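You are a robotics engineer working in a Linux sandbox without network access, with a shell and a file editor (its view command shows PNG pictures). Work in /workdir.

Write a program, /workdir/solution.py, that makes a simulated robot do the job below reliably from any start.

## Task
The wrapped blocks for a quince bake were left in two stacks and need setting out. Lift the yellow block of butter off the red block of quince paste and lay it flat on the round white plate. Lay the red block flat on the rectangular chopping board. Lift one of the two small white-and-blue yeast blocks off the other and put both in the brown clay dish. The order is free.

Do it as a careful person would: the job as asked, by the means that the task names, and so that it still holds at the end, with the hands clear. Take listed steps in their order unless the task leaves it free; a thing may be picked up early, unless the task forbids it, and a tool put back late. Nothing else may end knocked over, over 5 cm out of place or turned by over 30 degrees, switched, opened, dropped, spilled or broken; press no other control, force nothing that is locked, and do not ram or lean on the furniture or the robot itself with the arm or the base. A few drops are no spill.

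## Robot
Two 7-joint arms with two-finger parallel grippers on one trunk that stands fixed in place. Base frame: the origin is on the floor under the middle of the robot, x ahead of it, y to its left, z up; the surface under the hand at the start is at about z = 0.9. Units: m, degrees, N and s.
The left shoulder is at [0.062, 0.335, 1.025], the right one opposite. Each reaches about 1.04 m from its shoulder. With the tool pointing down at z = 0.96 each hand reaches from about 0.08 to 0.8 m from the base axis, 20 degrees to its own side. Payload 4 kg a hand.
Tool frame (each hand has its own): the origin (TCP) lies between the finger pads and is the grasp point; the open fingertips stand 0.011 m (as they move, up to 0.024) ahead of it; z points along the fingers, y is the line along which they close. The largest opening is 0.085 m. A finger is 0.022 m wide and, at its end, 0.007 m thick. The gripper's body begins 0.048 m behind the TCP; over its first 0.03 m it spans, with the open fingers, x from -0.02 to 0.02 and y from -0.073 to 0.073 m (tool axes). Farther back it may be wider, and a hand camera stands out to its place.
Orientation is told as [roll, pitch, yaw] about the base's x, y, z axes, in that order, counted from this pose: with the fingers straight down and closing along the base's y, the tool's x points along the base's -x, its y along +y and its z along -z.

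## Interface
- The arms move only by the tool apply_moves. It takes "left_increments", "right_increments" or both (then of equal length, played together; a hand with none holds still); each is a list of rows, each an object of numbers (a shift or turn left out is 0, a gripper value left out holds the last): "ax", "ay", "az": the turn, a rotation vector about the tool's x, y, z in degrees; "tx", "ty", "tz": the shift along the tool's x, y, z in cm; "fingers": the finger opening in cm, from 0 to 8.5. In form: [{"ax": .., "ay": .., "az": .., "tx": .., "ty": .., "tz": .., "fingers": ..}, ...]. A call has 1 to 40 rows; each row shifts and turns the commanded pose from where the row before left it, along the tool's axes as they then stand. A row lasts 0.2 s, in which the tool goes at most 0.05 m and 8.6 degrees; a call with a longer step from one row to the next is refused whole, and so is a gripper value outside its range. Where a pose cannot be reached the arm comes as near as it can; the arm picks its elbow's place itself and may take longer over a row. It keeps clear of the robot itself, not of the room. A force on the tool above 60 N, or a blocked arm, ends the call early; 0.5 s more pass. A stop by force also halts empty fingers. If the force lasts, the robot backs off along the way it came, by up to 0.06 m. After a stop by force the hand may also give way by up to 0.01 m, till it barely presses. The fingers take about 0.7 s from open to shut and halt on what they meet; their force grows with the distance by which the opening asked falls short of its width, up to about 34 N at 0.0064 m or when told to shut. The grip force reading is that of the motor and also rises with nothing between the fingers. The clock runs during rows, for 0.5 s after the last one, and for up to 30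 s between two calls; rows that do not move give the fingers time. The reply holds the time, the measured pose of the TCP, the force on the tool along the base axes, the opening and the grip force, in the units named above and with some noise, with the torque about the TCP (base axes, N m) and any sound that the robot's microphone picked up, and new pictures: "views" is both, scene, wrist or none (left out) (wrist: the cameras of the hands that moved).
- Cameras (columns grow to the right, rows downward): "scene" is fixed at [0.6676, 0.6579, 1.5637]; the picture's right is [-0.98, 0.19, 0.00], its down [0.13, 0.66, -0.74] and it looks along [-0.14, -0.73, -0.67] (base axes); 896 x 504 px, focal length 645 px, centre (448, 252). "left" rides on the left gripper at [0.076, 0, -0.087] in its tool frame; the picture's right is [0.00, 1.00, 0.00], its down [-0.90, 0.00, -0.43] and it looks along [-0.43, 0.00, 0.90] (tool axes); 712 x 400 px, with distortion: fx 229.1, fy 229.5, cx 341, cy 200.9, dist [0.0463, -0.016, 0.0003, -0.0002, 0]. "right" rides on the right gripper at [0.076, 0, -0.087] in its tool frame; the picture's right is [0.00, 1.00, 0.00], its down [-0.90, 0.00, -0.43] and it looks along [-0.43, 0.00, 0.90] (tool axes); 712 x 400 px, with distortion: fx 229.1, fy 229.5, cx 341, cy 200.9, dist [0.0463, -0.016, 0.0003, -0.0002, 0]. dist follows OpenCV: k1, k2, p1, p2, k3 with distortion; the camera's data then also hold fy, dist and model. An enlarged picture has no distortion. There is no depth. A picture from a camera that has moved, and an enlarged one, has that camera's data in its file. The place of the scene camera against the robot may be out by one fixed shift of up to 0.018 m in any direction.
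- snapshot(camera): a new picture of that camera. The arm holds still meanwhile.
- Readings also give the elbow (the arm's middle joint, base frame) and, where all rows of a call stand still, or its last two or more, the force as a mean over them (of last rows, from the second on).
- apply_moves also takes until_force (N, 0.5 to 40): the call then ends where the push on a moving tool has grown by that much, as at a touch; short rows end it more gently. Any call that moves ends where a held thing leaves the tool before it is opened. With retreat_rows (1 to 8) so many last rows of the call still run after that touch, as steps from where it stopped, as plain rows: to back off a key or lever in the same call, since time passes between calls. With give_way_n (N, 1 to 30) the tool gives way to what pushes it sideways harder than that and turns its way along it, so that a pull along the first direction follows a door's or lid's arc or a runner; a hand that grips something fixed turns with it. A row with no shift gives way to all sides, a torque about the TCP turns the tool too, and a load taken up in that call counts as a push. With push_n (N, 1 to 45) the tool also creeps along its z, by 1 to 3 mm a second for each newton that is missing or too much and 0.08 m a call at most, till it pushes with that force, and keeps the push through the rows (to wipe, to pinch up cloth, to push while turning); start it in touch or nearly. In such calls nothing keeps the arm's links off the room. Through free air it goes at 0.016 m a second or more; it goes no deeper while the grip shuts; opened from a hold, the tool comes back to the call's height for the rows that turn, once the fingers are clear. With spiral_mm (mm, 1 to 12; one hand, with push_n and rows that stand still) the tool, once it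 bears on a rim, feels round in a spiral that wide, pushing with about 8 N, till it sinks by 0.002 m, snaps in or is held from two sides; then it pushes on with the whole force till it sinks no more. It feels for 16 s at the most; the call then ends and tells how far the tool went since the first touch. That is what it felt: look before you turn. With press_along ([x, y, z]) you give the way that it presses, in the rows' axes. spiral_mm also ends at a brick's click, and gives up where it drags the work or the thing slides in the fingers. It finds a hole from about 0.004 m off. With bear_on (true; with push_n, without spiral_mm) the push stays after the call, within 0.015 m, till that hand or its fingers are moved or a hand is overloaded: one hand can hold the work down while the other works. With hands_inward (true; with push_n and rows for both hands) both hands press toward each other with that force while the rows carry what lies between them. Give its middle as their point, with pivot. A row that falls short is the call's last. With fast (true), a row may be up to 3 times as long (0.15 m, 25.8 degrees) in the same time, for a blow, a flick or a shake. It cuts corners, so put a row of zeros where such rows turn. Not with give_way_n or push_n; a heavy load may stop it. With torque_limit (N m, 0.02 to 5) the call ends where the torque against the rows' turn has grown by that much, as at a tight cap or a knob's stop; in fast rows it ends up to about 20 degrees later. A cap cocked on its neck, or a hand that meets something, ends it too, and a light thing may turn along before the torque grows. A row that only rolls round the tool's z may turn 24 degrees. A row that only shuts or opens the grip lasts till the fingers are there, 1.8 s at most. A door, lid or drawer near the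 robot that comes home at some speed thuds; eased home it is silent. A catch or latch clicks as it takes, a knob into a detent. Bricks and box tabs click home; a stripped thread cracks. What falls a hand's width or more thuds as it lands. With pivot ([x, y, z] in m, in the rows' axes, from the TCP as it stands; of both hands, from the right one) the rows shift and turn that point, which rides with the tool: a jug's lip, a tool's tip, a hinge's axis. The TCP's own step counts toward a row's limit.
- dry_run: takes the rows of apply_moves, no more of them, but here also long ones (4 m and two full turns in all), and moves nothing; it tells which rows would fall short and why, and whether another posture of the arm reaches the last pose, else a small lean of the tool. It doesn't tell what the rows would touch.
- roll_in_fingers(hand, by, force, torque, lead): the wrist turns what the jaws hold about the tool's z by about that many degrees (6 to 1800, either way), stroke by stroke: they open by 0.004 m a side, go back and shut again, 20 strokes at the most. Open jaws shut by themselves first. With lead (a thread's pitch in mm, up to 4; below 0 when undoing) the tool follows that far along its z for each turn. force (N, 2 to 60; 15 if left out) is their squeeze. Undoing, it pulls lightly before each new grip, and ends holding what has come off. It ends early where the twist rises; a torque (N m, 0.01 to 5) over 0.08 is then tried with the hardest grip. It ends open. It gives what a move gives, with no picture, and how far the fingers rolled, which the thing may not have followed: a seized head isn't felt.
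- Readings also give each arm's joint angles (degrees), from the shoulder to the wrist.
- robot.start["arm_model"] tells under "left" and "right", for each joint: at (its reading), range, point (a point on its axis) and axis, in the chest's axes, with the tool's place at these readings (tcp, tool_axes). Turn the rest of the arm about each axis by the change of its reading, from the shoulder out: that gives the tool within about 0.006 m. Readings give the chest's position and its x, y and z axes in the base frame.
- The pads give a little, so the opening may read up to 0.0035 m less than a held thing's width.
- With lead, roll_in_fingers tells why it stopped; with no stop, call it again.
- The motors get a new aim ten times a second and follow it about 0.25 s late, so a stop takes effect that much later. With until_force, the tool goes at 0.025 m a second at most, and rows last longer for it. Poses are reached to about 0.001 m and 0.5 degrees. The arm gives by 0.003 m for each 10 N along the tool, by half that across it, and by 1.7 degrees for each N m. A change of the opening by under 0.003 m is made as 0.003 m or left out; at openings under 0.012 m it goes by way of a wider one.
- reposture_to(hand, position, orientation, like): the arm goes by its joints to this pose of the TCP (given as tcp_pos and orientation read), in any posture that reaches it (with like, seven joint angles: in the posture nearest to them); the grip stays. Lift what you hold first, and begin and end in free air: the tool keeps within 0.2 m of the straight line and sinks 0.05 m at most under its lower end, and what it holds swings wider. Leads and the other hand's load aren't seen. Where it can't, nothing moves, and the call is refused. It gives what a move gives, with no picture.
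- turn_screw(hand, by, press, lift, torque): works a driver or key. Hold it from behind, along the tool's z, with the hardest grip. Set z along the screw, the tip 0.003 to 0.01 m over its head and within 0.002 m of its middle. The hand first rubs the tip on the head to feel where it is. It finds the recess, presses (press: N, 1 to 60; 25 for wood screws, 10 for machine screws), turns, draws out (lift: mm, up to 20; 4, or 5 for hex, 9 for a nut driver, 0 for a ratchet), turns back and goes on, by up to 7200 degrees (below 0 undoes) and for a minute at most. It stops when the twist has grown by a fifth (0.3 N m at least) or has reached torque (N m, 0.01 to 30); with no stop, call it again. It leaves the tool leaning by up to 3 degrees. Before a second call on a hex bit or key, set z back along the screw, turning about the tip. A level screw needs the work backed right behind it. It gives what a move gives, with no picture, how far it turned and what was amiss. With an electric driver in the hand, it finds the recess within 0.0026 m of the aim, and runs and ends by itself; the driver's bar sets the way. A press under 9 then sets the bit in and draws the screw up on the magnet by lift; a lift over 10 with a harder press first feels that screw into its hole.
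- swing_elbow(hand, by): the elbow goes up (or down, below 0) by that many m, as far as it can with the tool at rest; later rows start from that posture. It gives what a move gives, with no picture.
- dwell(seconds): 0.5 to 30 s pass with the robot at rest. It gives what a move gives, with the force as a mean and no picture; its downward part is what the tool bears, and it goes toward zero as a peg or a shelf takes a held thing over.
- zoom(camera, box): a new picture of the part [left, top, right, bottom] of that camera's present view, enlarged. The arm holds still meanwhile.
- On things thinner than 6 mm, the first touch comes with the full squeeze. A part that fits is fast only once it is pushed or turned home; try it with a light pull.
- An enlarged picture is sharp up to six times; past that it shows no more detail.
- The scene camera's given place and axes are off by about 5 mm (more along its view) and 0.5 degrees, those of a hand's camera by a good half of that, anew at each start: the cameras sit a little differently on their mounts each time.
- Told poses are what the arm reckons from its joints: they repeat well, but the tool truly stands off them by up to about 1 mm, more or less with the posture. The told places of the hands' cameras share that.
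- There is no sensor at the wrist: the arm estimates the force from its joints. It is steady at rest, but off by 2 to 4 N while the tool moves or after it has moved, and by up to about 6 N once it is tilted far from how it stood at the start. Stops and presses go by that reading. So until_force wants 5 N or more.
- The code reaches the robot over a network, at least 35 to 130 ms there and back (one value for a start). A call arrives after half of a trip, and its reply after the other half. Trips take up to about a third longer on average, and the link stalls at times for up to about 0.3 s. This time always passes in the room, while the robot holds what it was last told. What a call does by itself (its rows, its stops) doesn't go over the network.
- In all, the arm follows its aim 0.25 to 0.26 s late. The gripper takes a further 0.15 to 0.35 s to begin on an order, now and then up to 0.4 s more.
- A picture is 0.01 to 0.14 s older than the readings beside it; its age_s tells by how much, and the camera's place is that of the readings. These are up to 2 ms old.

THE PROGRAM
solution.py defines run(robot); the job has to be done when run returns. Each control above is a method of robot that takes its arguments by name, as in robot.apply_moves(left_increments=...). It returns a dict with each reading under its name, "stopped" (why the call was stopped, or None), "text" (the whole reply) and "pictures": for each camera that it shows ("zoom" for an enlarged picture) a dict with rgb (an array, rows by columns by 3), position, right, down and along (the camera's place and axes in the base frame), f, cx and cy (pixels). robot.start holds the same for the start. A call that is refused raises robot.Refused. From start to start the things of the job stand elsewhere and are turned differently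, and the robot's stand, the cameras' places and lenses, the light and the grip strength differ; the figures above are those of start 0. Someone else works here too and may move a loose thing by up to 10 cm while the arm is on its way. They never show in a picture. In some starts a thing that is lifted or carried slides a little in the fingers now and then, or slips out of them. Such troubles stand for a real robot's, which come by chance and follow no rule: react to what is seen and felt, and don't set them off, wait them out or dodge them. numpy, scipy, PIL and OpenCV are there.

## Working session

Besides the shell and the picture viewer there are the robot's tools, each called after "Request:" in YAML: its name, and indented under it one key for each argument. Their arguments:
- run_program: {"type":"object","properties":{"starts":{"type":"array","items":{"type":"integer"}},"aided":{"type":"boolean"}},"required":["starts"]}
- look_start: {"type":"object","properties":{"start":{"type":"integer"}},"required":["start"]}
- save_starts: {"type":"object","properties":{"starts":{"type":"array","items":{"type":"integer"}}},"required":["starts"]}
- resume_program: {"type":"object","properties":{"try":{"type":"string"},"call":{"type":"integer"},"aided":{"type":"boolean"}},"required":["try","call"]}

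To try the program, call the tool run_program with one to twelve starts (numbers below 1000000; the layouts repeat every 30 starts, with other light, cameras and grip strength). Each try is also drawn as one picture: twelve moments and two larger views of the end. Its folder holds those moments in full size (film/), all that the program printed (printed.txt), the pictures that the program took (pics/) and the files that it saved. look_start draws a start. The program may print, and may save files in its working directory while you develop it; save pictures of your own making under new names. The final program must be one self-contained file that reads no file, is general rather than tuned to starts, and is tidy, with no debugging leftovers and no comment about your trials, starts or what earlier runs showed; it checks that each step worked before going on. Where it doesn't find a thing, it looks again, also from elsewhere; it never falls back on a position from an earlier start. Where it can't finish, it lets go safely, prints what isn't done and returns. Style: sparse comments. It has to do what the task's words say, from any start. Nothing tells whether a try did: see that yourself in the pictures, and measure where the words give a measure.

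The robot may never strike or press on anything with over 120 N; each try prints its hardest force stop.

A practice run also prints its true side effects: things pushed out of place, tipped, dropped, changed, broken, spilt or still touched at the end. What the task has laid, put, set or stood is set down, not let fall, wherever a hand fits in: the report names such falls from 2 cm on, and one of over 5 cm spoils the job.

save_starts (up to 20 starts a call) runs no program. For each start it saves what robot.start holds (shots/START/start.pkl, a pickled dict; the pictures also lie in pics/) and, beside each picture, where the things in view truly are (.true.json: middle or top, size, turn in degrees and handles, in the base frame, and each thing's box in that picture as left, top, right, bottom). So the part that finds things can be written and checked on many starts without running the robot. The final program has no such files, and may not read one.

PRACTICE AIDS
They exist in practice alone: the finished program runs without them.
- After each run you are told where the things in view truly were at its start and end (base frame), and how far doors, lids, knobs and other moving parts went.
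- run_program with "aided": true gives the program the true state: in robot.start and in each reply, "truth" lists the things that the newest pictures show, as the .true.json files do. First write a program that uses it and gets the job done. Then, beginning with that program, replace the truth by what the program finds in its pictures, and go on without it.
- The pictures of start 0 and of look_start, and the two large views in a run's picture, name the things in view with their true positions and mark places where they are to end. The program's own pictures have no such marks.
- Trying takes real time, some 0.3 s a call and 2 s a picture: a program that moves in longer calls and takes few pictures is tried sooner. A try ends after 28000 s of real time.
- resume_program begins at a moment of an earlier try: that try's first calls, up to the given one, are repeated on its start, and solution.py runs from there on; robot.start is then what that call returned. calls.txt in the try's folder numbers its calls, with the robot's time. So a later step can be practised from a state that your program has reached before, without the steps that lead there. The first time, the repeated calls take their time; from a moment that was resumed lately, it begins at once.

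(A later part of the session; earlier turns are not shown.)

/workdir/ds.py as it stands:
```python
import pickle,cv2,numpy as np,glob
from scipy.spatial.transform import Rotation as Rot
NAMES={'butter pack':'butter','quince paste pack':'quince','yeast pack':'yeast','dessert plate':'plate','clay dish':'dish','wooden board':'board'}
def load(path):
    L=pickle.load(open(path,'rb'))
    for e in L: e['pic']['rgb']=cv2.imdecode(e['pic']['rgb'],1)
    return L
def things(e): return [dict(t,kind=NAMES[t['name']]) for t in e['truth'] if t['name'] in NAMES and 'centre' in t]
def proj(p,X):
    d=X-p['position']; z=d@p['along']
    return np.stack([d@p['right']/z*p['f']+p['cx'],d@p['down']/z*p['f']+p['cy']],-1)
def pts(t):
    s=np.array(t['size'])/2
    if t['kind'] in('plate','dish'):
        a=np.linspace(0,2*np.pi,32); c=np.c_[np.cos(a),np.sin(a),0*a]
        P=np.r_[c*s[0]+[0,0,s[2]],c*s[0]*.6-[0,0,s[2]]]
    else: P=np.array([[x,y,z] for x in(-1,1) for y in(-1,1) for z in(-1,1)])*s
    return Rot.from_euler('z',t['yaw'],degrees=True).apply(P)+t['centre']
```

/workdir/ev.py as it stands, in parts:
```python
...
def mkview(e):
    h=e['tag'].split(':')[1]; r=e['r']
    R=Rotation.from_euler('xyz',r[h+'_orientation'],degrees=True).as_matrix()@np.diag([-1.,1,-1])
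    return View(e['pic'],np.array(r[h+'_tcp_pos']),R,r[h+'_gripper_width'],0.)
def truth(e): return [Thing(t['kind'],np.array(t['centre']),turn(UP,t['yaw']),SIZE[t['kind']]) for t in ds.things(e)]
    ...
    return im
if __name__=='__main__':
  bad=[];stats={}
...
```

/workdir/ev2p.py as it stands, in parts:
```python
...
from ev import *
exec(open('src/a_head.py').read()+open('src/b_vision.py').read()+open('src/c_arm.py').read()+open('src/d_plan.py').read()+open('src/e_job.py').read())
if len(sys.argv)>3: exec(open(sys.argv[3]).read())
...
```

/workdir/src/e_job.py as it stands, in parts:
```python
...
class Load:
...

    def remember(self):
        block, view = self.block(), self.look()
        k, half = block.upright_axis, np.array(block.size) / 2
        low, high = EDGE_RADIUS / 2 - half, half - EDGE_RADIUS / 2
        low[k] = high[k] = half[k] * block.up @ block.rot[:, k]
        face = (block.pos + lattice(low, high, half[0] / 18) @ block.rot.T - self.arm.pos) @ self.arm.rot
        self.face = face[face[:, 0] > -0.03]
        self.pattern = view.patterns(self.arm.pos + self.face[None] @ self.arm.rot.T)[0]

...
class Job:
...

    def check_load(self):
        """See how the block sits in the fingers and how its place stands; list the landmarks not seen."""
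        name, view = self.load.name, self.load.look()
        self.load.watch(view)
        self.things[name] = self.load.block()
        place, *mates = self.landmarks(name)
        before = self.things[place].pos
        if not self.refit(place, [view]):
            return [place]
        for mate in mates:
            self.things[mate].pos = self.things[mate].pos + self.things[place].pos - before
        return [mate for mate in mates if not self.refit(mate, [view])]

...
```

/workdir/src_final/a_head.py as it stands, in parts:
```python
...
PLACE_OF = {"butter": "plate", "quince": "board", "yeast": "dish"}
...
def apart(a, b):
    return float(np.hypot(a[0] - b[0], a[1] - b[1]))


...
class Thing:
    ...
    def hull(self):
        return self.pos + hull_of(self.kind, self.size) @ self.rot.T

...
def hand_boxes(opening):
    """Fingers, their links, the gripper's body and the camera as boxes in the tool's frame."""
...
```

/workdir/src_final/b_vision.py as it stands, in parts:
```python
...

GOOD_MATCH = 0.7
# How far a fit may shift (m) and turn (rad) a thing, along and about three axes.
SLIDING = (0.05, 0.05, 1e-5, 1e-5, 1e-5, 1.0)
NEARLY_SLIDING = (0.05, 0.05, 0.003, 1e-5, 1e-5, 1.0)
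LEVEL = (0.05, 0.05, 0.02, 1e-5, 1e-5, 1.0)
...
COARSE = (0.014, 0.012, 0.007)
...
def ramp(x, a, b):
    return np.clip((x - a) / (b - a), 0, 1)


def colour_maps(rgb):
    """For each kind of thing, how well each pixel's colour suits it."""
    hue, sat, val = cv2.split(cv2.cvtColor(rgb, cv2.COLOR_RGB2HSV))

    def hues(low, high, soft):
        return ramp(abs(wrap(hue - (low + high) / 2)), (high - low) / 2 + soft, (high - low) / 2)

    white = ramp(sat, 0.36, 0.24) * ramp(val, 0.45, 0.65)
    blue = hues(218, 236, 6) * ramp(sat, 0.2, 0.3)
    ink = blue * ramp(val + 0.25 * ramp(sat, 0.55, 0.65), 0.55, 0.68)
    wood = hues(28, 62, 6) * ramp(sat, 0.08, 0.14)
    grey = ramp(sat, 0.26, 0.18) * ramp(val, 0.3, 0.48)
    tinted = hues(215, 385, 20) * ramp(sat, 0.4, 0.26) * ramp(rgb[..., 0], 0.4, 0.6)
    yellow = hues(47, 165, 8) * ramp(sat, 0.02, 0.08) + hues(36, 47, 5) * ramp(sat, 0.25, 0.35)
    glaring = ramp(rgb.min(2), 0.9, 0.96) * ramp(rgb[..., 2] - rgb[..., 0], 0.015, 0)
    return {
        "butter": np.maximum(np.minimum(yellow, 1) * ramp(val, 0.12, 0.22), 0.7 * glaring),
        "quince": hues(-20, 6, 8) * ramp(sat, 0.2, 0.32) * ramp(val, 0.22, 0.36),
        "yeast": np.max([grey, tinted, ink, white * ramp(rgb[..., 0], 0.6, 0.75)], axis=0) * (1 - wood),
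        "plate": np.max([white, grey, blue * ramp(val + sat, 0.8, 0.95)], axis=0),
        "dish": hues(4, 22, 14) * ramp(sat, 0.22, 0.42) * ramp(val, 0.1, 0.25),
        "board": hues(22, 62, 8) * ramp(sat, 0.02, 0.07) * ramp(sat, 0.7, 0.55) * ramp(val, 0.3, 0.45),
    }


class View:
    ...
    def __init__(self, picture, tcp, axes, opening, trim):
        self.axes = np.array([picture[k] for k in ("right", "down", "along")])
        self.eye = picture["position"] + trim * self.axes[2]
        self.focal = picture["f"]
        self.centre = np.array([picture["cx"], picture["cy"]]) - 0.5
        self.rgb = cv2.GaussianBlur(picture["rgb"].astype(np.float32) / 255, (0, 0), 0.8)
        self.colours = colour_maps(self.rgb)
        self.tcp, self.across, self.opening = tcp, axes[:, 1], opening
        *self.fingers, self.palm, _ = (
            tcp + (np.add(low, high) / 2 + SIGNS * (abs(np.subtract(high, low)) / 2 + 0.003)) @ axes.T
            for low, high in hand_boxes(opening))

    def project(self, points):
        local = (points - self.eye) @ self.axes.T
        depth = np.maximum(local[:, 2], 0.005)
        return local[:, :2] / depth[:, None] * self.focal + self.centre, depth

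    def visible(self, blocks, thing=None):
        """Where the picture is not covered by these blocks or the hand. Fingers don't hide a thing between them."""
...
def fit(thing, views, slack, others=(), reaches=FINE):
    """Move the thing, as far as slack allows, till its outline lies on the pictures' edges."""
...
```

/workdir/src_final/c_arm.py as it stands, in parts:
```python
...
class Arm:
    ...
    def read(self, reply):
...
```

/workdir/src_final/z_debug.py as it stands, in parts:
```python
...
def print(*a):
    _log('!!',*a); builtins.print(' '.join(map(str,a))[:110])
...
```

```bash
cd /workdir && cat > cache.py <<'E'
"""collect the logged pictures of one run per start number"""
import glob,pickle,re
seen={}
for f in sorted(glob.glob('runs/0[12]*/log.pkl')):
    run=f.split('/')[1]
    if run[:3] in('017','018'): continue
    seen[int(run.split('start')[1])]=f
RUNS=seen
E
python3 - <<'E'
from ev import *
from cache import RUNS
rows=[]
for s,f in sorted(RUNS.items()):
    L=pickle.load(open(f,'rb')) if 'pickle' in dir() else ds.pickle.load(open(f,'rb'))
    n=0;prev=None
    for e in L:
        if e['tag'].startswith('seen_by') and prev and prev.startswith('seen_by'):
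            e['pic']['rgb']=cv2.imdecode(e['pic']['rgb'],1); v=mkview(e); T=[t for t in truth(e) if t.kind in PLACE_OF]
            t=min(T,key=lambda t:np.linalg.norm(t.pos-v.tcp))
            if t.kind=='yeast':
                m=np.zeros(v.rgb.shape[:2],np.uint8); cv2.fillConvexPoly(m,cv2.convexHull(v.project(t.hull())[0].astype(np.int32)),1)
                ring=(cv2.erode(m,np.ones((7,7)))>0)&(cv2.erode(m,np.ones((21,21)))==0)
                out=(cv2.dilate(m,np.ones((31,31)))>0)&(cv2.dilate(m,np.ones((11,11)))==0)&(v.visible([])>0)
                rows.append((s,e['tag'][-5:],np.median(v.rgb[ring],0).round(2),np.median(v.rgb[out],0).round(2),round(float(v.colours['yeast'][ring].mean()),2))); n+=1
                if n==2: break
        prev=e['tag']
print(len(RUNS),len(rows))
for r in sorted(rows,key=lambda r:r[-1])[:22]: print(*r)
print('...')
for r in sorted(rows,key=lambda r:r[2][0])[:8]: print(*r)
print('...')
for r in sorted(rows,key=lambda r:-r[3][0])[:8]: print(*r)
A=np.array([r[2] for r in rows]); print(np.percentile(A,[0,5,50,95,100],axis=0).round(2)); print(np.percentile(A[:,0]/A[:,2],[0,5,50,95,100]).round(2),np.percentile(A[:,1]/A[:,2],[0,5,50,95,100]).round(2))
E
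```

```text
68 136
23 right [0.42 0.49 0.57] [0.15 0.18 0.26] 0.34
23 right [0.44 0.52 0.61] [0.16 0.19 0.27] 0.36
120 right [0.48 0.52 0.63] [0.27 0.21 0.22] 0.52
157 right [0.36 0.43 0.76] [0.21 0.24 0.31] 0.56
121 right [0.53 0.58 0.64] [0.11 0.13 0.18] 0.57
16 right [0.59 0.63 0.72] [0.14 0.15 0.21] 0.59
62 right [0.61 0.7  0.79] [0.18 0.22 0.29] 0.59
150 right [0.75 0.83 0.93] [0.25 0.3  0.42] 0.59
91 right [0.64 0.75 0.89] [0.2  0.24 0.35] 0.6
157 right [0.46 0.47 0.66] [0.17 0.19 0.26] 0.6
130 right [0.52 0.65 0.8 ] [0.24 0.27 0.37] 0.61
150 right [0.69 0.78 0.89] [0.2  0.25 0.36] 0.61
67 right [0.61 0.68 0.78] [0.17 0.19 0.28] 0.63
44 right [0.7  0.75 0.82] [0.24 0.27 0.35] 0.64
44 right [0.74 0.79 0.86] [0.24 0.25 0.32] 0.64
67 right [0.64 0.71 0.83] [0.17 0.19 0.27] 0.64
74 right [0.6  0.7  0.95] [0.54 0.38 0.4 ] 0.64
91 right [0.53 0.62 0.74] [0.2  0.24 0.36] 0.64
125 right [0.54 0.54 0.61] [0.12 0.13 0.19] 0.64
130 right [0.54 0.64 0.79] [0.22 0.25 0.36] 0.64
34 right [0.39 0.49 0.81] [0.29 0.33 0.45] 0.65
62 right [0.7  0.78 0.88] [0.21 0.25 0.35] 0.65
...
157 right [0.36 0.43 0.76] [0.21 0.24 0.31] 0.56
34 right [0.39 0.49 0.81] [0.29 0.33 0.45] 0.65
34 right [0.41 0.5  0.74] [0.25 0.29 0.41] 0.71
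23 right [0.42 0.49 0.57] [0.15 0.18 0.26] 0.34
23 right [0.44 0.52 0.61] [0.16 0.19 0.27] 0.36
76 right [0.45 0.52 0.74] [0.35 0.23 0.2 ] 0.74
157 right [0.46 0.47 0.66] [0.17 0.19 0.26] 0.6
120 right [0.48 0.52 0.63] [0.27 0.21 0.22] 0.52
...
74 right [0.6  0.7  0.95] [0.54 0.38 0.4 ] 0.64
153 right [0.69 0.73 0.82] [0.47 0.29 0.27] 0.84
76 right [0.45 0.52 0.74] [0.35 0.23 0.2 ] 0.74
129 right [0.66 0.7  0.78] [0.35 0.24 0.22] 0.71
71 right [0.98 0.99 1.  ] [0.32 0.36 0.47] 0.91
39 right [0.88 0.97 1.  ] [0.3  0.35 0.48] 0.89
61 right [0.84 0.94 0.99] [0.3  0.34 0.46] 0.92
64 right [0.89 0.95 0.99] [0.3  0.33 0.43] 0.9
[[0.36 0.43 0.57]
 [0.47 0.52 0.66]
 [0.67 0.75 0.85]
 [0.88 0.95 0.99]
 [0.98 0.99 1.  ]]
[0.47 0.69 0.8  0.9  0.98] [0.57 0.8  0.89 0.96 0.99]
```

```bash
cd /workdir && cat > bench_prep.py <<'E'
from ev import *
from cache import RUNS
import pickle
items=[]
for s,f in sorted(RUNS.items()):
    L=pickle.load(open(f,'rb')); prev=''; n={}
    for i,e in enumerate(L):
        tag,h=e['tag'].split(':'); tcp=np.array(e['r'][h+'_tcp_pos']); TT=ds.things(e)
        if tag=='seen_by': tag+='2' if prev.startswith('seen_by') else '1'
        prev=tag
        B=[t for t in TT if t['kind'] in PLACE_OF]
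        if not B or tag=='remember': continue
        near=min(B,key=lambda t:np.linalg.norm(np.array(t['centre'])-tcp)-.2*t['centre'][2])
        if tag=='survey': want=[t for t in TT if (t['kind'] in('butter','plate','board'))==(h=='left') and t['kind']!='quince' and i<2 and not(t['kind']=='yeast' and t['centre'][2]<.93)]
        elif tag=='check_load': want=[t for t in TT if t['kind']==PLACE_OF[near['kind']] or (t['kind']=='yeast'==near['kind'] and t is not near and apart(t['centre'],near['centre'])<.07)]
        elif tag=='locate':
            p=e['pic']; c=p['position']+p['along']*(p['position'][2]-.94)/-p['along'][2]
            near=min(B,key=lambda t:apart(t['centre'],c)-.2*t['centre'][2]); want=[near] if apart(near['centre'],c)<.09 else []
        elif tag.startswith('seen_by'): want=[near] if apart(near['centre'],tcp)<(.035 if tag[-1]=='1' else .015) else []
        else: want=[]
        for t in want:
            k=(tag,t['kind']); n[k]=n.get(k,0)+1
            if t['tilt']<=5 and n[k]<=4 and all(u['tilt']<=5 for u in B): items.append((s,i,tag,TT.index(t),e))
pickle.dump(items,open('bench.pkl','wb')); print(len(items))
med={}
for s,i,tag,j,e in items:
    med.setdefault(tag,[]).append((np.median(cv2.imdecode(e['pic']['rgb'],1)[::4,::4].max(2))/255,s))
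for k,v in med.items(): print(k,np.percentile([x[0] for x in v],[0,5,25,50,75,95,100]).round(2),[round(x[0],2) for x in v if x[1]==23][:8])
E
python3 bench_prep.py
cat > bench.py <<'E'
"""python3 bench.py AUG[,AUG] [stride]: match of the fit begun at the true pose"""
from ev import *
import pickle,collections,multiprocessing as mp
cv2.setNumThreads(1)
AUG={'same':(1,1,1),'dark':(.75,.75,.75),'darkblue':(.74,.8,.86),'darkwarm':(.86,.8,.74),'bright':(1.2,1.2,1.2),'blue':(.92,1,1.08),'warm':(1.08,1,.92),'green':(.96,1.05,.96),'pink':(1.04,.95,1.04)}
items=pickle.load(open('bench.pkl','rb'))[::int(sys.argv[2]) if len(sys.argv)>2 else 1]
def prep(n,aug):
    s,i,tag,j,e=items[n]; e=dict(e,pic=dict(e['pic'])); e['pic']['rgb']=np.clip(cv2.imdecode(e['pic']['rgb'],1)*np.array(AUG[aug]),0,255).astype(np.uint8)
    v=mkview(e); T=truth(e); t=T[j]
    oth=[o for o in T if o is not t and not(o.kind=='yeast'==t.kind and apart(o.pos,t.pos)<.01)]
    if t.kind=='yeast' and t.pos[2]>.945 and not tag.startswith('seen'): t=replace(t,pos=t.pos-[0,0,.0175],size=(.04,.035,.07))
    return s,i,tag,v,t,oth
def one(a):
    s,i,tag,v,t,oth=prep(*a)
    f=fit(fit(t,[v],SLIDING,oth,COARSE[1:]),[v],LEVEL if tag.startswith('seen') else NEARLY_SLIDING,oth)
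    return tag,t.kind,f.match,apart(f.pos,t.pos),s,i,a[0]
if __name__=='__main__':
  for aug in sys.argv[1].split(','):
    with mp.Pool(2) as P: R=P.map(one,[(n,aug) for n in range(len(items))],20)
    pickle.dump(R,open(f'bench_{aug}.pkl','wb'))
    D=collections.defaultdict(list)
    for r in R: D[r[1]].append(r[2:]+(r[0],))
    print('==',aug)
    for k,v in sorted(D.items()):
        v.sort(); m=np.array([x[0] for x in v]); print(f'{k:7}',len(v),'p1/5/50',np.percentile(m,[1,5,50]).round(2),'<.6:',(m<.6).sum(),'<.7:',(m<.7).sum(),'err95 %.1f'%(1000*np.percentile([x[1] for x in v],95)),[f'{x[0]:.2f} {x[2]}/{x[3]} {x[5][:3]}' for x in v[:3]])
E
time python3 bench.py same,dark,darkblue,bright,warm 2
```

```text
2392
survey [0.26 0.3  0.34 0.37 0.41 0.47 0.62] [np.float64(0.33), np.float64(0.33), np.float64(0.33), np.float64(0.35), np.float64(0.35)]
locate [0.25 0.28 0.33 0.36 0.42 0.64 0.87] [np.float64(0.41), np.float64(0.36), np.float64(0.35), np.float64(0.33), np.float64(0.36), np.float64(0.34), np.float64(0.47), np.float64(0.41)]
seen_by1 [0.22 0.26 0.31 0.35 0.39 0.49 0.75] [np.float64(0.34), np.float64(0.29), np.float64(0.26), np.float64(0.3), np.float64(0.3), np.float64(0.28)]
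seen_by2 [0.21 0.25 0.3  0.33 0.38 0.47 0.62] [np.float64(0.3), np.float64(0.27), np.float64(0.27), np.float64(0.26), np.float64(0.26), np.float64(0.27)]
check_load [0.23 0.26 0.3  0.33 0.36 0.43 0.53] [np.float64(0.3), np.float64(0.31), np.float64(0.34), np.float64(0.32)]
== same
board   110 p1/5/50 [0.67 0.72 0.98] <.6: 0 <.7: 5 err95 7.5 ['0.67 3/17 che', '0.67 129/0 sur', '0.68 77/28 che']
butter  235 p1/5/50 [0.78 0.85 0.99] <.6: 0 <.7: 1 err95 4.8 ['0.70 34/0 sur', '0.77 19/0 sur', '0.77 0/0 sur']
dish    141 p1/5/50 [0.85 0.9  1.19] <.6: 0 <.7: 0 err95 6.2 ['0.82 121/47 che', '0.85 72/53 che', '0.86 10/40 che']
plate   93 p1/5/50 [0.73 0.83 0.94] <.6: 0 <.7: 0 err95 5.3 ['0.72 127/0 sur', '0.73 64/0 sur', '0.81 120/19 che']
quince  228 p1/5/50 [0.88 0.92 0.98] <.6: 0 <.7: 0 err95 4.8 ['0.80 13/19 loc', '0.82 23/18 loc', '0.88 133/28 see']
yeast   389 p1/5/50 [0.73 0.79 0.97] <.6: 1 <.7: 4 err95 5.9 ['0.24 90/47 che', '0.64 62/26 loc', '0.69 74/59 see']
== dark
board   110 p1/5/50 [0.55 0.64 0.94] <.6: 3 <.7: 13 err95 8.8 ['0.39 16/0 sur', '0.55 23/0 sur', '0.55 10/0 sur']
butter  235 p1/5/50 [0.72 0.82 0.99] <.6: 1 <.7: 2 err95 4.8 ['0.45 0/0 sur', '0.68 34/0 sur', '0.72 0/4 see']
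dish    141 p1/5/50 [0.78 0.86 1.16] <.6: 0 <.7: 0 err95 6.2 ['0.75 121/47 che', '0.76 72/53 che', '0.82 10/40 che']
plate   93 p1/5/50 [0.41 0.62 0.87] <.6: 5 <.7: 9 err95 8.5 ['0.31 127/0 sur', '0.41 64/0 sur', '0.45 94/0 sur']
quince  228 p1/5/50 [0.75 0.83 0.97] <.6: 0 <.7: 0 err95 4.8 ['0.71 39/11 loc', '0.74 10/15 loc', '0.75 133/28 see']
yeast   389 p1/5/50 [0.56 0.66 0.93] <.6: 7 <.7: 33 err95 6.2 ['0.19 90/47 che', '0.24 91/25 see', '0.43 74/59 see']
== darkblue
board   110 p1/5/50 [0.09 0.25 0.75] <.6: 33 <.7: 44 err95 9.9 ['0.00 0/28 che', '0.08 133/31 che', '0.13 18/16 che']
butter  235 p1/5/50 [0.65 0.84 0.99] <.6: 3 <.7: 3 err95 4.9 ['0.42 0/0 sur', '0.50 0/4 see', '0.59 34/0 sur']
dish    141 p1/5/50 [0.57 0.63 0.95] <.6: 3 <.7: 14 err95 7.4 ['0.52 79/1 sur', '0.56 15/1 sur', '0.60 62/61 che']
plate   93 p1/5/50 [0.66 0.73 0.9 ] <.6: 1 <.7: 3 err95 6.7 ['0.46 64/0 sur', '0.68 157/0 sur', '0.70 127/0 sur']
quince  228 p1/5/50 [0.71 0.82 0.96] <.6: 0 <.7: 3 err95 5.1 ['0.68 10/15 loc', '0.70 39/11 loc', '0.70 78/29 loc']
yeast   389 p1/5/50 [0.36 0.49 0.82] <.6: 58 <.7: 112 err95 6.7 ['0.09 90/47 che', '0.23 157/55 che', '0.29 72/63 che']
== bright
board   110 p1/5/50 [0.67 0.73 0.98] <.6: 1 <.7: 3 err95 7.5 ['0.14 0/28 che', '0.67 3/17 che', '0.69 77/28 che']
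butter  235 p1/5/50 [0.74 0.81 0.98] <.6: 1 <.7: 1 err95 4.8 ['0.57 34/0 sur', '0.73 6/0 sur', '0.74 121/0 sur']
dish    141 p1/5/50 [0.85 0.93 1.2 ] <.6: 0 <.7: 0 err95 6.1 ['0.80 94/34 che', '0.84 10/40 che', '0.86 121/47 che']
plate   93 p1/5/50 [0.75 0.81 0.95] <.6: 0 <.7: 0 err95 5.4 ['0.75 91/7 che', '0.75 120/19 che', '0.76 34/0 sur']
quince  228 p1/5/50 [0.89 0.92 0.98] <.6: 0 <.7: 0 err95 4.8 ['0.81 13/19 loc', '0.83 23/18 loc', '0.89 7/20 loc']
yeast   389 p1/5/50 [0.66 0.8  0.97] <.6: 1 <.7: 5 err95 5.9 ['0.41 90/47 che', '0.62 62/26 loc', '0.63 138/29 loc']
== warm
board   110 p1/5/50 [0.68 0.74 0.98] <.6: 0 <.7: 3 err95 8.2 ['0.68 3/17 che', '0.68 77/28 che', '0.70 77/26 che']
butter  235 p1/5/50 [0.73 0.81 0.97] <.6: 0 <.7: 1 err95 4.9 ['0.67 19/0 sur', '0.72 12/0 sur', '0.72 15/0 sur']
dish    141 p1/5/50 [0.98 1.12 1.29] <.6: 0 <.7: 0 err95 5.8 ['0.85 94/34 che', '0.93 10/40 che', '1.05 74/62 che']
plate   93 p1/5/50 [0.85 0.88 0.97] <.6: 0 <.7: 0 err95 5.2 ['0.81 77/17 che', '0.85 14/0 sur', '0.87 74/0 sur']
quince  228 p1/5/50 [0.85 0.92 0.98] <.6: 0 <.7: 0 err95 4.9 ['0.75 23/18 loc', '0.82 13/19 loc', '0.85 69/19 loc']
yeast   389 p1/5/50 [0.6  0.8  0.97] <.6: 4 <.7: 8 err95 5.9 ['0.43 90/47 che', '0.45 44/28 loc', '0.45 48/28 loc']
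real	4m5.806s
user	6m48.387s
sys	1m11.685s
```

```bash
cd /workdir && cat > gr.py <<'E'
from ev import *
import pickle,collections
np.set_printoptions(suppress=True,precision=3,linewidth=200)
items=pickle.load(open('bench.pkl','rb')); seen=set(); rows=[]
for s,i,tag,j,e in items:
    e=dict(e,pic=dict(e['pic'])); e['pic']['rgb']=cv2.imdecode(e['pic']['rgb'],1); v=mkview(e); t=truth(e)[j]
    px=v.rgb[::4,::4].reshape(-1,3); vis=v.visible([])[::4,::4].ravel()>0
    blue=(px[:,2]>1.15*px[:,0])&(px[:,2]<.6)&vis
    g=np.median(px[blue],0)
    top=replace(t,pos=t.pos).hull(); m=np.zeros(v.rgb.shape[:2],np.uint8); cv2.fillConvexPoly(m,cv2.convexHull(v.project(top)[0].astype(np.int32)),1)
    ring=(cv2.erode(m,np.ones((7,7)))>0)&(cv2.erode(m,np.ones((17,17)))==0)&(v.visible([])>0)
    c=np.percentile(v.rgb[ring],65,axis=0) if ring.sum()>100 else np.full(3,np.nan)
    rows.append((s,e['tag'][-5:],tag,t.kind,g,c,blue.mean()))
pickle.dump(rows,open('gr.pkl','wb'))
F=lambda c:np.c_[np.log(c[:,1]),np.log(c[:,0]/c[:,2]),np.log(c[:,1]**2/c[:,0]/c[:,2])]
G=F(np.array([r[4] for r in rows])); C=F(np.array([r[5] for r in rows])); key=[r[:2] for r in rows]
print('ground',np.percentile([r[4] for r in rows],[1,50,99],axis=0),'share',np.percentile([r[6] for r in rows],[0,1,50]))
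idx=collections.defaultdict(list)
for n,k in enumerate(key): idx[k].append(n)
M=np.zeros_like(G); S=np.zeros_like(G)
for k,ii in idx.items():
    M[ii]=np.median(G[ii],0); sv=[n for n in ii if rows[n][2]=='survey']; S[ii]=G[sv[0]] if sv else M[ii[0]]
print('between',M.std(0),'within',(G-M).std(0),'survey-vs-mean',(S-M).std(0))
for kind in('yeast','board','plate','butter','quince','dish'):
    ii=[n for n,r in enumerate(rows) if r[3]==kind and np.isfinite(C[n]).all() and r[2]!='survey']
    print(kind,len(ii),'sd',C[ii].std(0))
    for name,X in(('view',G),('mean',M),('survey',S)):
        b=[np.polyfit(X[ii,a],C[ii,a],1)[0] for a in range(3)]
        print('   ',name,'slope',np.array(b),'resid',np.array([(C[ii,a]-b[a]*X[ii,a]).std() for a in range(3)]))
E
python3 gr.py
```

```text
ground [[0.148 0.162 0.23 ]
 [0.204 0.226 0.318]
 [0.296 0.329 0.467]] share [0.13  0.203 0.479]
between [0.123 0.057 0.033] within [0.087 0.034 0.021] survey-vs-mean [0.071 0.022 0.014]
yeast 711 sd [0.121 0.088 0.049]
    view slope [0.411 0.441 0.389] resid [0.104 0.085 0.046]
    mean slope [0.542 0.483 0.439] resid [0.106 0.085 0.046]
    survey slope [0.39  0.479 0.502] resid [0.113 0.084 0.046]
board 154 sd [0.256 0.125 0.078]
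    view slope [0.415 0.473 0.686] resid [0.248 0.121 0.075]
    mean slope [0.863 0.959 0.789] resid [0.233 0.115 0.074]
    survey slope [0.859 0.855 0.812] resid [0.232 0.116 0.073]
plate 140 sd [0.202 0.177 0.095]
    view slope [0.678 0.854 0.81 ] resid [0.177 0.169 0.089]
    mean slope [0.706 0.819 1.076] resid [0.181 0.172 0.089]
    survey slope [0.66  0.986 0.989] resid [0.182 0.169 0.089]
butter 409 sd [0.143 0.091 0.072]
    view slope [0.639 0.617 0.604] resid [0.11  0.083 0.067]
    mean slope [0.701 0.733 0.649] resid [0.112 0.083 0.069]
    survey slope [0.638 0.609 0.512] resid [0.115 0.085 0.07 ]
quince 456 sd [0.214 0.142 0.155]
    view slope [ 0.967  0.815 -0.142] resid [0.164 0.133 0.155]
    mean slope [1.028 1.026 0.439] resid [0.172 0.131 0.154]
    survey slope [0.926 0.898 0.721] resid [0.178 0.133 0.153]
dish 238 sd [0.196 0.24  0.095]
    view slope [1.045 1.023 0.485] resid [0.135 0.233 0.093]
    mean slope [1.14  1.367 0.828] resid [0.155 0.23  0.092]
    survey slope [0.763 1.203 0.847] resid [0.176 0.229 0.091]
```

```bash
cd /workdir && python3 - <<'E'
def sub(p,a,b):
    s=open(p).read(); assert s.count(a)==1,(p,a); open(p,'w').write(s.replace(a,b))
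p='src/b_vision.py'
sub(p,'''GOOD_MATCH = 0.7
''','''GOOD_MATCH = 0.7
COUNTER_COLOUR = np.array([0.21, 0.23, 0.32], np.float32)
''')
sub(p,'''def colour_maps(rgb):''','''def evened(rgb, mask):
    """The picture with exposure and colour cast evened out, going by the dark bluish counter. Glare stays white."""
    pixels = rgb[mask > 0][::7]
    counter = pixels[(pixels[:, 2] > 1.15 * pixels[:, 0]) & (pixels[:, 2] < 0.6)]
    gain = np.clip(COUNTER_COLOUR / np.median(np.vstack([counter, COUNTER_COLOUR]), axis=0), 0.6, 1.7) ** 0.8
    return rgb * (1 + (gain - 1) * ramp(rgb.max(2, keepdims=True), 1.0, 0.8))


def colour_maps(rgb):''')
sub(p,'''        self.colours = colour_maps(self.rgb)
''','')
sub(p,'''            for low, high in hand_boxes(opening))

''','''            for low, high in hand_boxes(opening))
        self.colours = colour_maps(evened(self.rgb, self.visible([])))

''')
E
time python3 bench.py same,dark,darkblue,bright,warm 2
```

```text
== same
board   110 p1/5/50 [0.68 0.72 0.98] <.6: 0 <.7: 3 err95 7.8 ['0.67 3/17 che', '0.68 77/28 che', '0.70 77/26 che']
butter  235 p1/5/50 [0.79 0.86 0.99] <.6: 0 <.7: 1 err95 4.9 ['0.70 0/0 sur', '0.75 34/0 sur', '0.79 12/0 sur']
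dish    141 p1/5/50 [0.84 0.97 1.21] <.6: 0 <.7: 0 err95 6.1 ['0.79 121/47 che', '0.84 94/34 che', '0.84 10/40 che']
plate   93 p1/5/50 [0.81 0.84 0.95] <.6: 0 <.7: 0 err95 5.2 ['0.79 64/0 sur', '0.81 34/0 sur', '0.83 120/19 che']
quince  228 p1/5/50 [0.9  0.93 0.98] <.6: 0 <.7: 0 err95 4.9 ['0.82 13/19 loc', '0.85 23/18 loc', '0.90 7/20 loc']
yeast   389 p1/5/50 [0.76 0.82 0.97] <.6: 1 <.7: 2 err95 5.8 ['0.32 90/47 che', '0.62 62/26 loc', '0.75 1/23 see']
== dark
board   110 p1/5/50 [0.68 0.7  0.98] <.6: 0 <.7: 5 err95 7.9 ['0.68 3/17 che', '0.68 77/28 che', '0.68 18/0 sur']
butter  235 p1/5/50 [0.77 0.82 0.99] <.6: 1 <.7: 2 err95 4.8 ['0.41 0/0 sur', '0.70 0/4 see', '0.77 12/0 sur']
dish    141 p1/5/50 [0.83 0.96 1.2 ] <.6: 0 <.7: 0 err95 6.2 ['0.76 121/47 che', '0.82 10/40 che', '0.84 94/34 che']
plate   93 p1/5/50 [0.72 0.76 0.94] <.6: 0 <.7: 1 err95 5.3 ['0.68 64/0 sur', '0.73 34/0 sur', '0.73 127/0 sur']
quince  228 p1/5/50 [0.89 0.91 0.97] <.6: 0 <.7: 0 err95 4.9 ['0.81 13/19 loc', '0.82 23/18 loc', '0.89 7/20 loc']
yeast   389 p1/5/50 [0.74 0.81 0.97] <.6: 1 <.7: 2 err95 5.9 ['0.32 90/47 che', '0.63 62/26 loc', '0.71 1/23 see']
== darkblue
board   110 p1/5/50 [0.63 0.68 0.98] <.6: 0 <.7: 11 err95 8.1 ['0.63 10/0 sur', '0.63 18/0 sur', '0.64 72/44 che']
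butter  235 p1/5/50 [0.76 0.83 0.99] <.6: 2 <.7: 2 err95 4.9 ['0.42 0/0 sur', '0.57 0/4 see', '0.75 34/0 sur']
dish    141 p1/5/50 [0.79 0.89 1.17] <.6: 0 <.7: 0 err95 6.0 ['0.76 121/47 che', '0.79 18/25 che', '0.80 94/34 che']
plate   93 p1/5/50 [0.76 0.79 0.94] <.6: 0 <.7: 1 err95 5.3 ['0.70 64/0 sur', '0.77 34/0 sur', '0.77 94/0 sur']
quince  228 p1/5/50 [0.85 0.91 0.97] <.6: 0 <.7: 0 err95 4.9 ['0.79 77/23 see', '0.82 13/19 loc', '0.84 23/18 loc']
yeast   389 p1/5/50 [0.69 0.79 0.96] <.6: 2 <.7: 5 err95 6.0 ['0.28 90/47 che', '0.60 74/59 see', '0.63 62/26 loc']
== bright
board   110 p1/5/50 [0.67 0.73 0.98] <.6: 1 <.7: 4 err95 7.8 ['0.28 0/28 che', '0.67 3/17 che', '0.69 77/28 che']
butter  235 p1/5/50 [0.71 0.81 0.98] <.6: 0 <.7: 2 err95 4.8 ['0.61 34/0 sur', '0.64 0/0 sur', '0.71 6/0 sur']
dish    141 p1/5/50 [0.85 1.01 1.22] <.6: 0 <.7: 0 err95 6.1 ['0.84 94/34 che', '0.85 121/47 che', '0.85 10/40 che']
plate   93 p1/5/50 [0.84 0.87 0.95] <.6: 0 <.7: 0 err95 5.3 ['0.81 34/0 sur', '0.85 64/0 sur', '0.86 12/7 che']
quince  228 p1/5/50 [0.89 0.93 0.98] <.6: 0 <.7: 0 err95 4.9 ['0.81 13/19 loc', '0.85 23/18 loc', '0.89 7/20 loc']
yeast   389 p1/5/50 [0.75 0.81 0.97] <.6: 1 <.7: 2 err95 5.9 ['0.33 90/47 che', '0.63 62/26 loc', '0.71 150/27 loc']
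== warm
board   110 p1/5/50 [0.68 0.73 0.98] <.6: 0 <.7: 3 err95 8.0 ['0.67 3/17 che', '0.68 77/28 che', '0.70 77/26 che']
butter  235 p1/5/50 [0.79 0.85 0.98] <.6: 0 <.7: 0 err95 4.8 ['0.77 64/0 sur', '0.79 12/0 sur', '0.79 0/4 see']
dish    141 p1/5/50 [0.91 1.05 1.26] <.6: 0 <.7: 0 err95 5.7 ['0.89 94/34 che', '0.89 10/40 che', '0.93 121/47 che']
plate   93 p1/5/50 [0.84 0.87 0.96] <.6: 0 <.7: 0 err95 5.2 ['0.81 34/0 sur', '0.84 127/0 sur', '0.86 64/0 sur']
quince  228 p1/5/50 [0.91 0.93 0.98] <.6: 0 <.7: 0 err95 4.8 ['0.80 23/18 loc', '0.81 13/19 loc', '0.91 7/20 loc']
yeast   389 p1/5/50 [0.71 0.81 0.97] <.6: 3 <.7: 4 err95 6.0 ['0.41 90/47 che', '0.41 48/28 loc', '0.48 44/28 loc']
real	4m51.228s
user	8m16.832s
sys	1m13.367s
```

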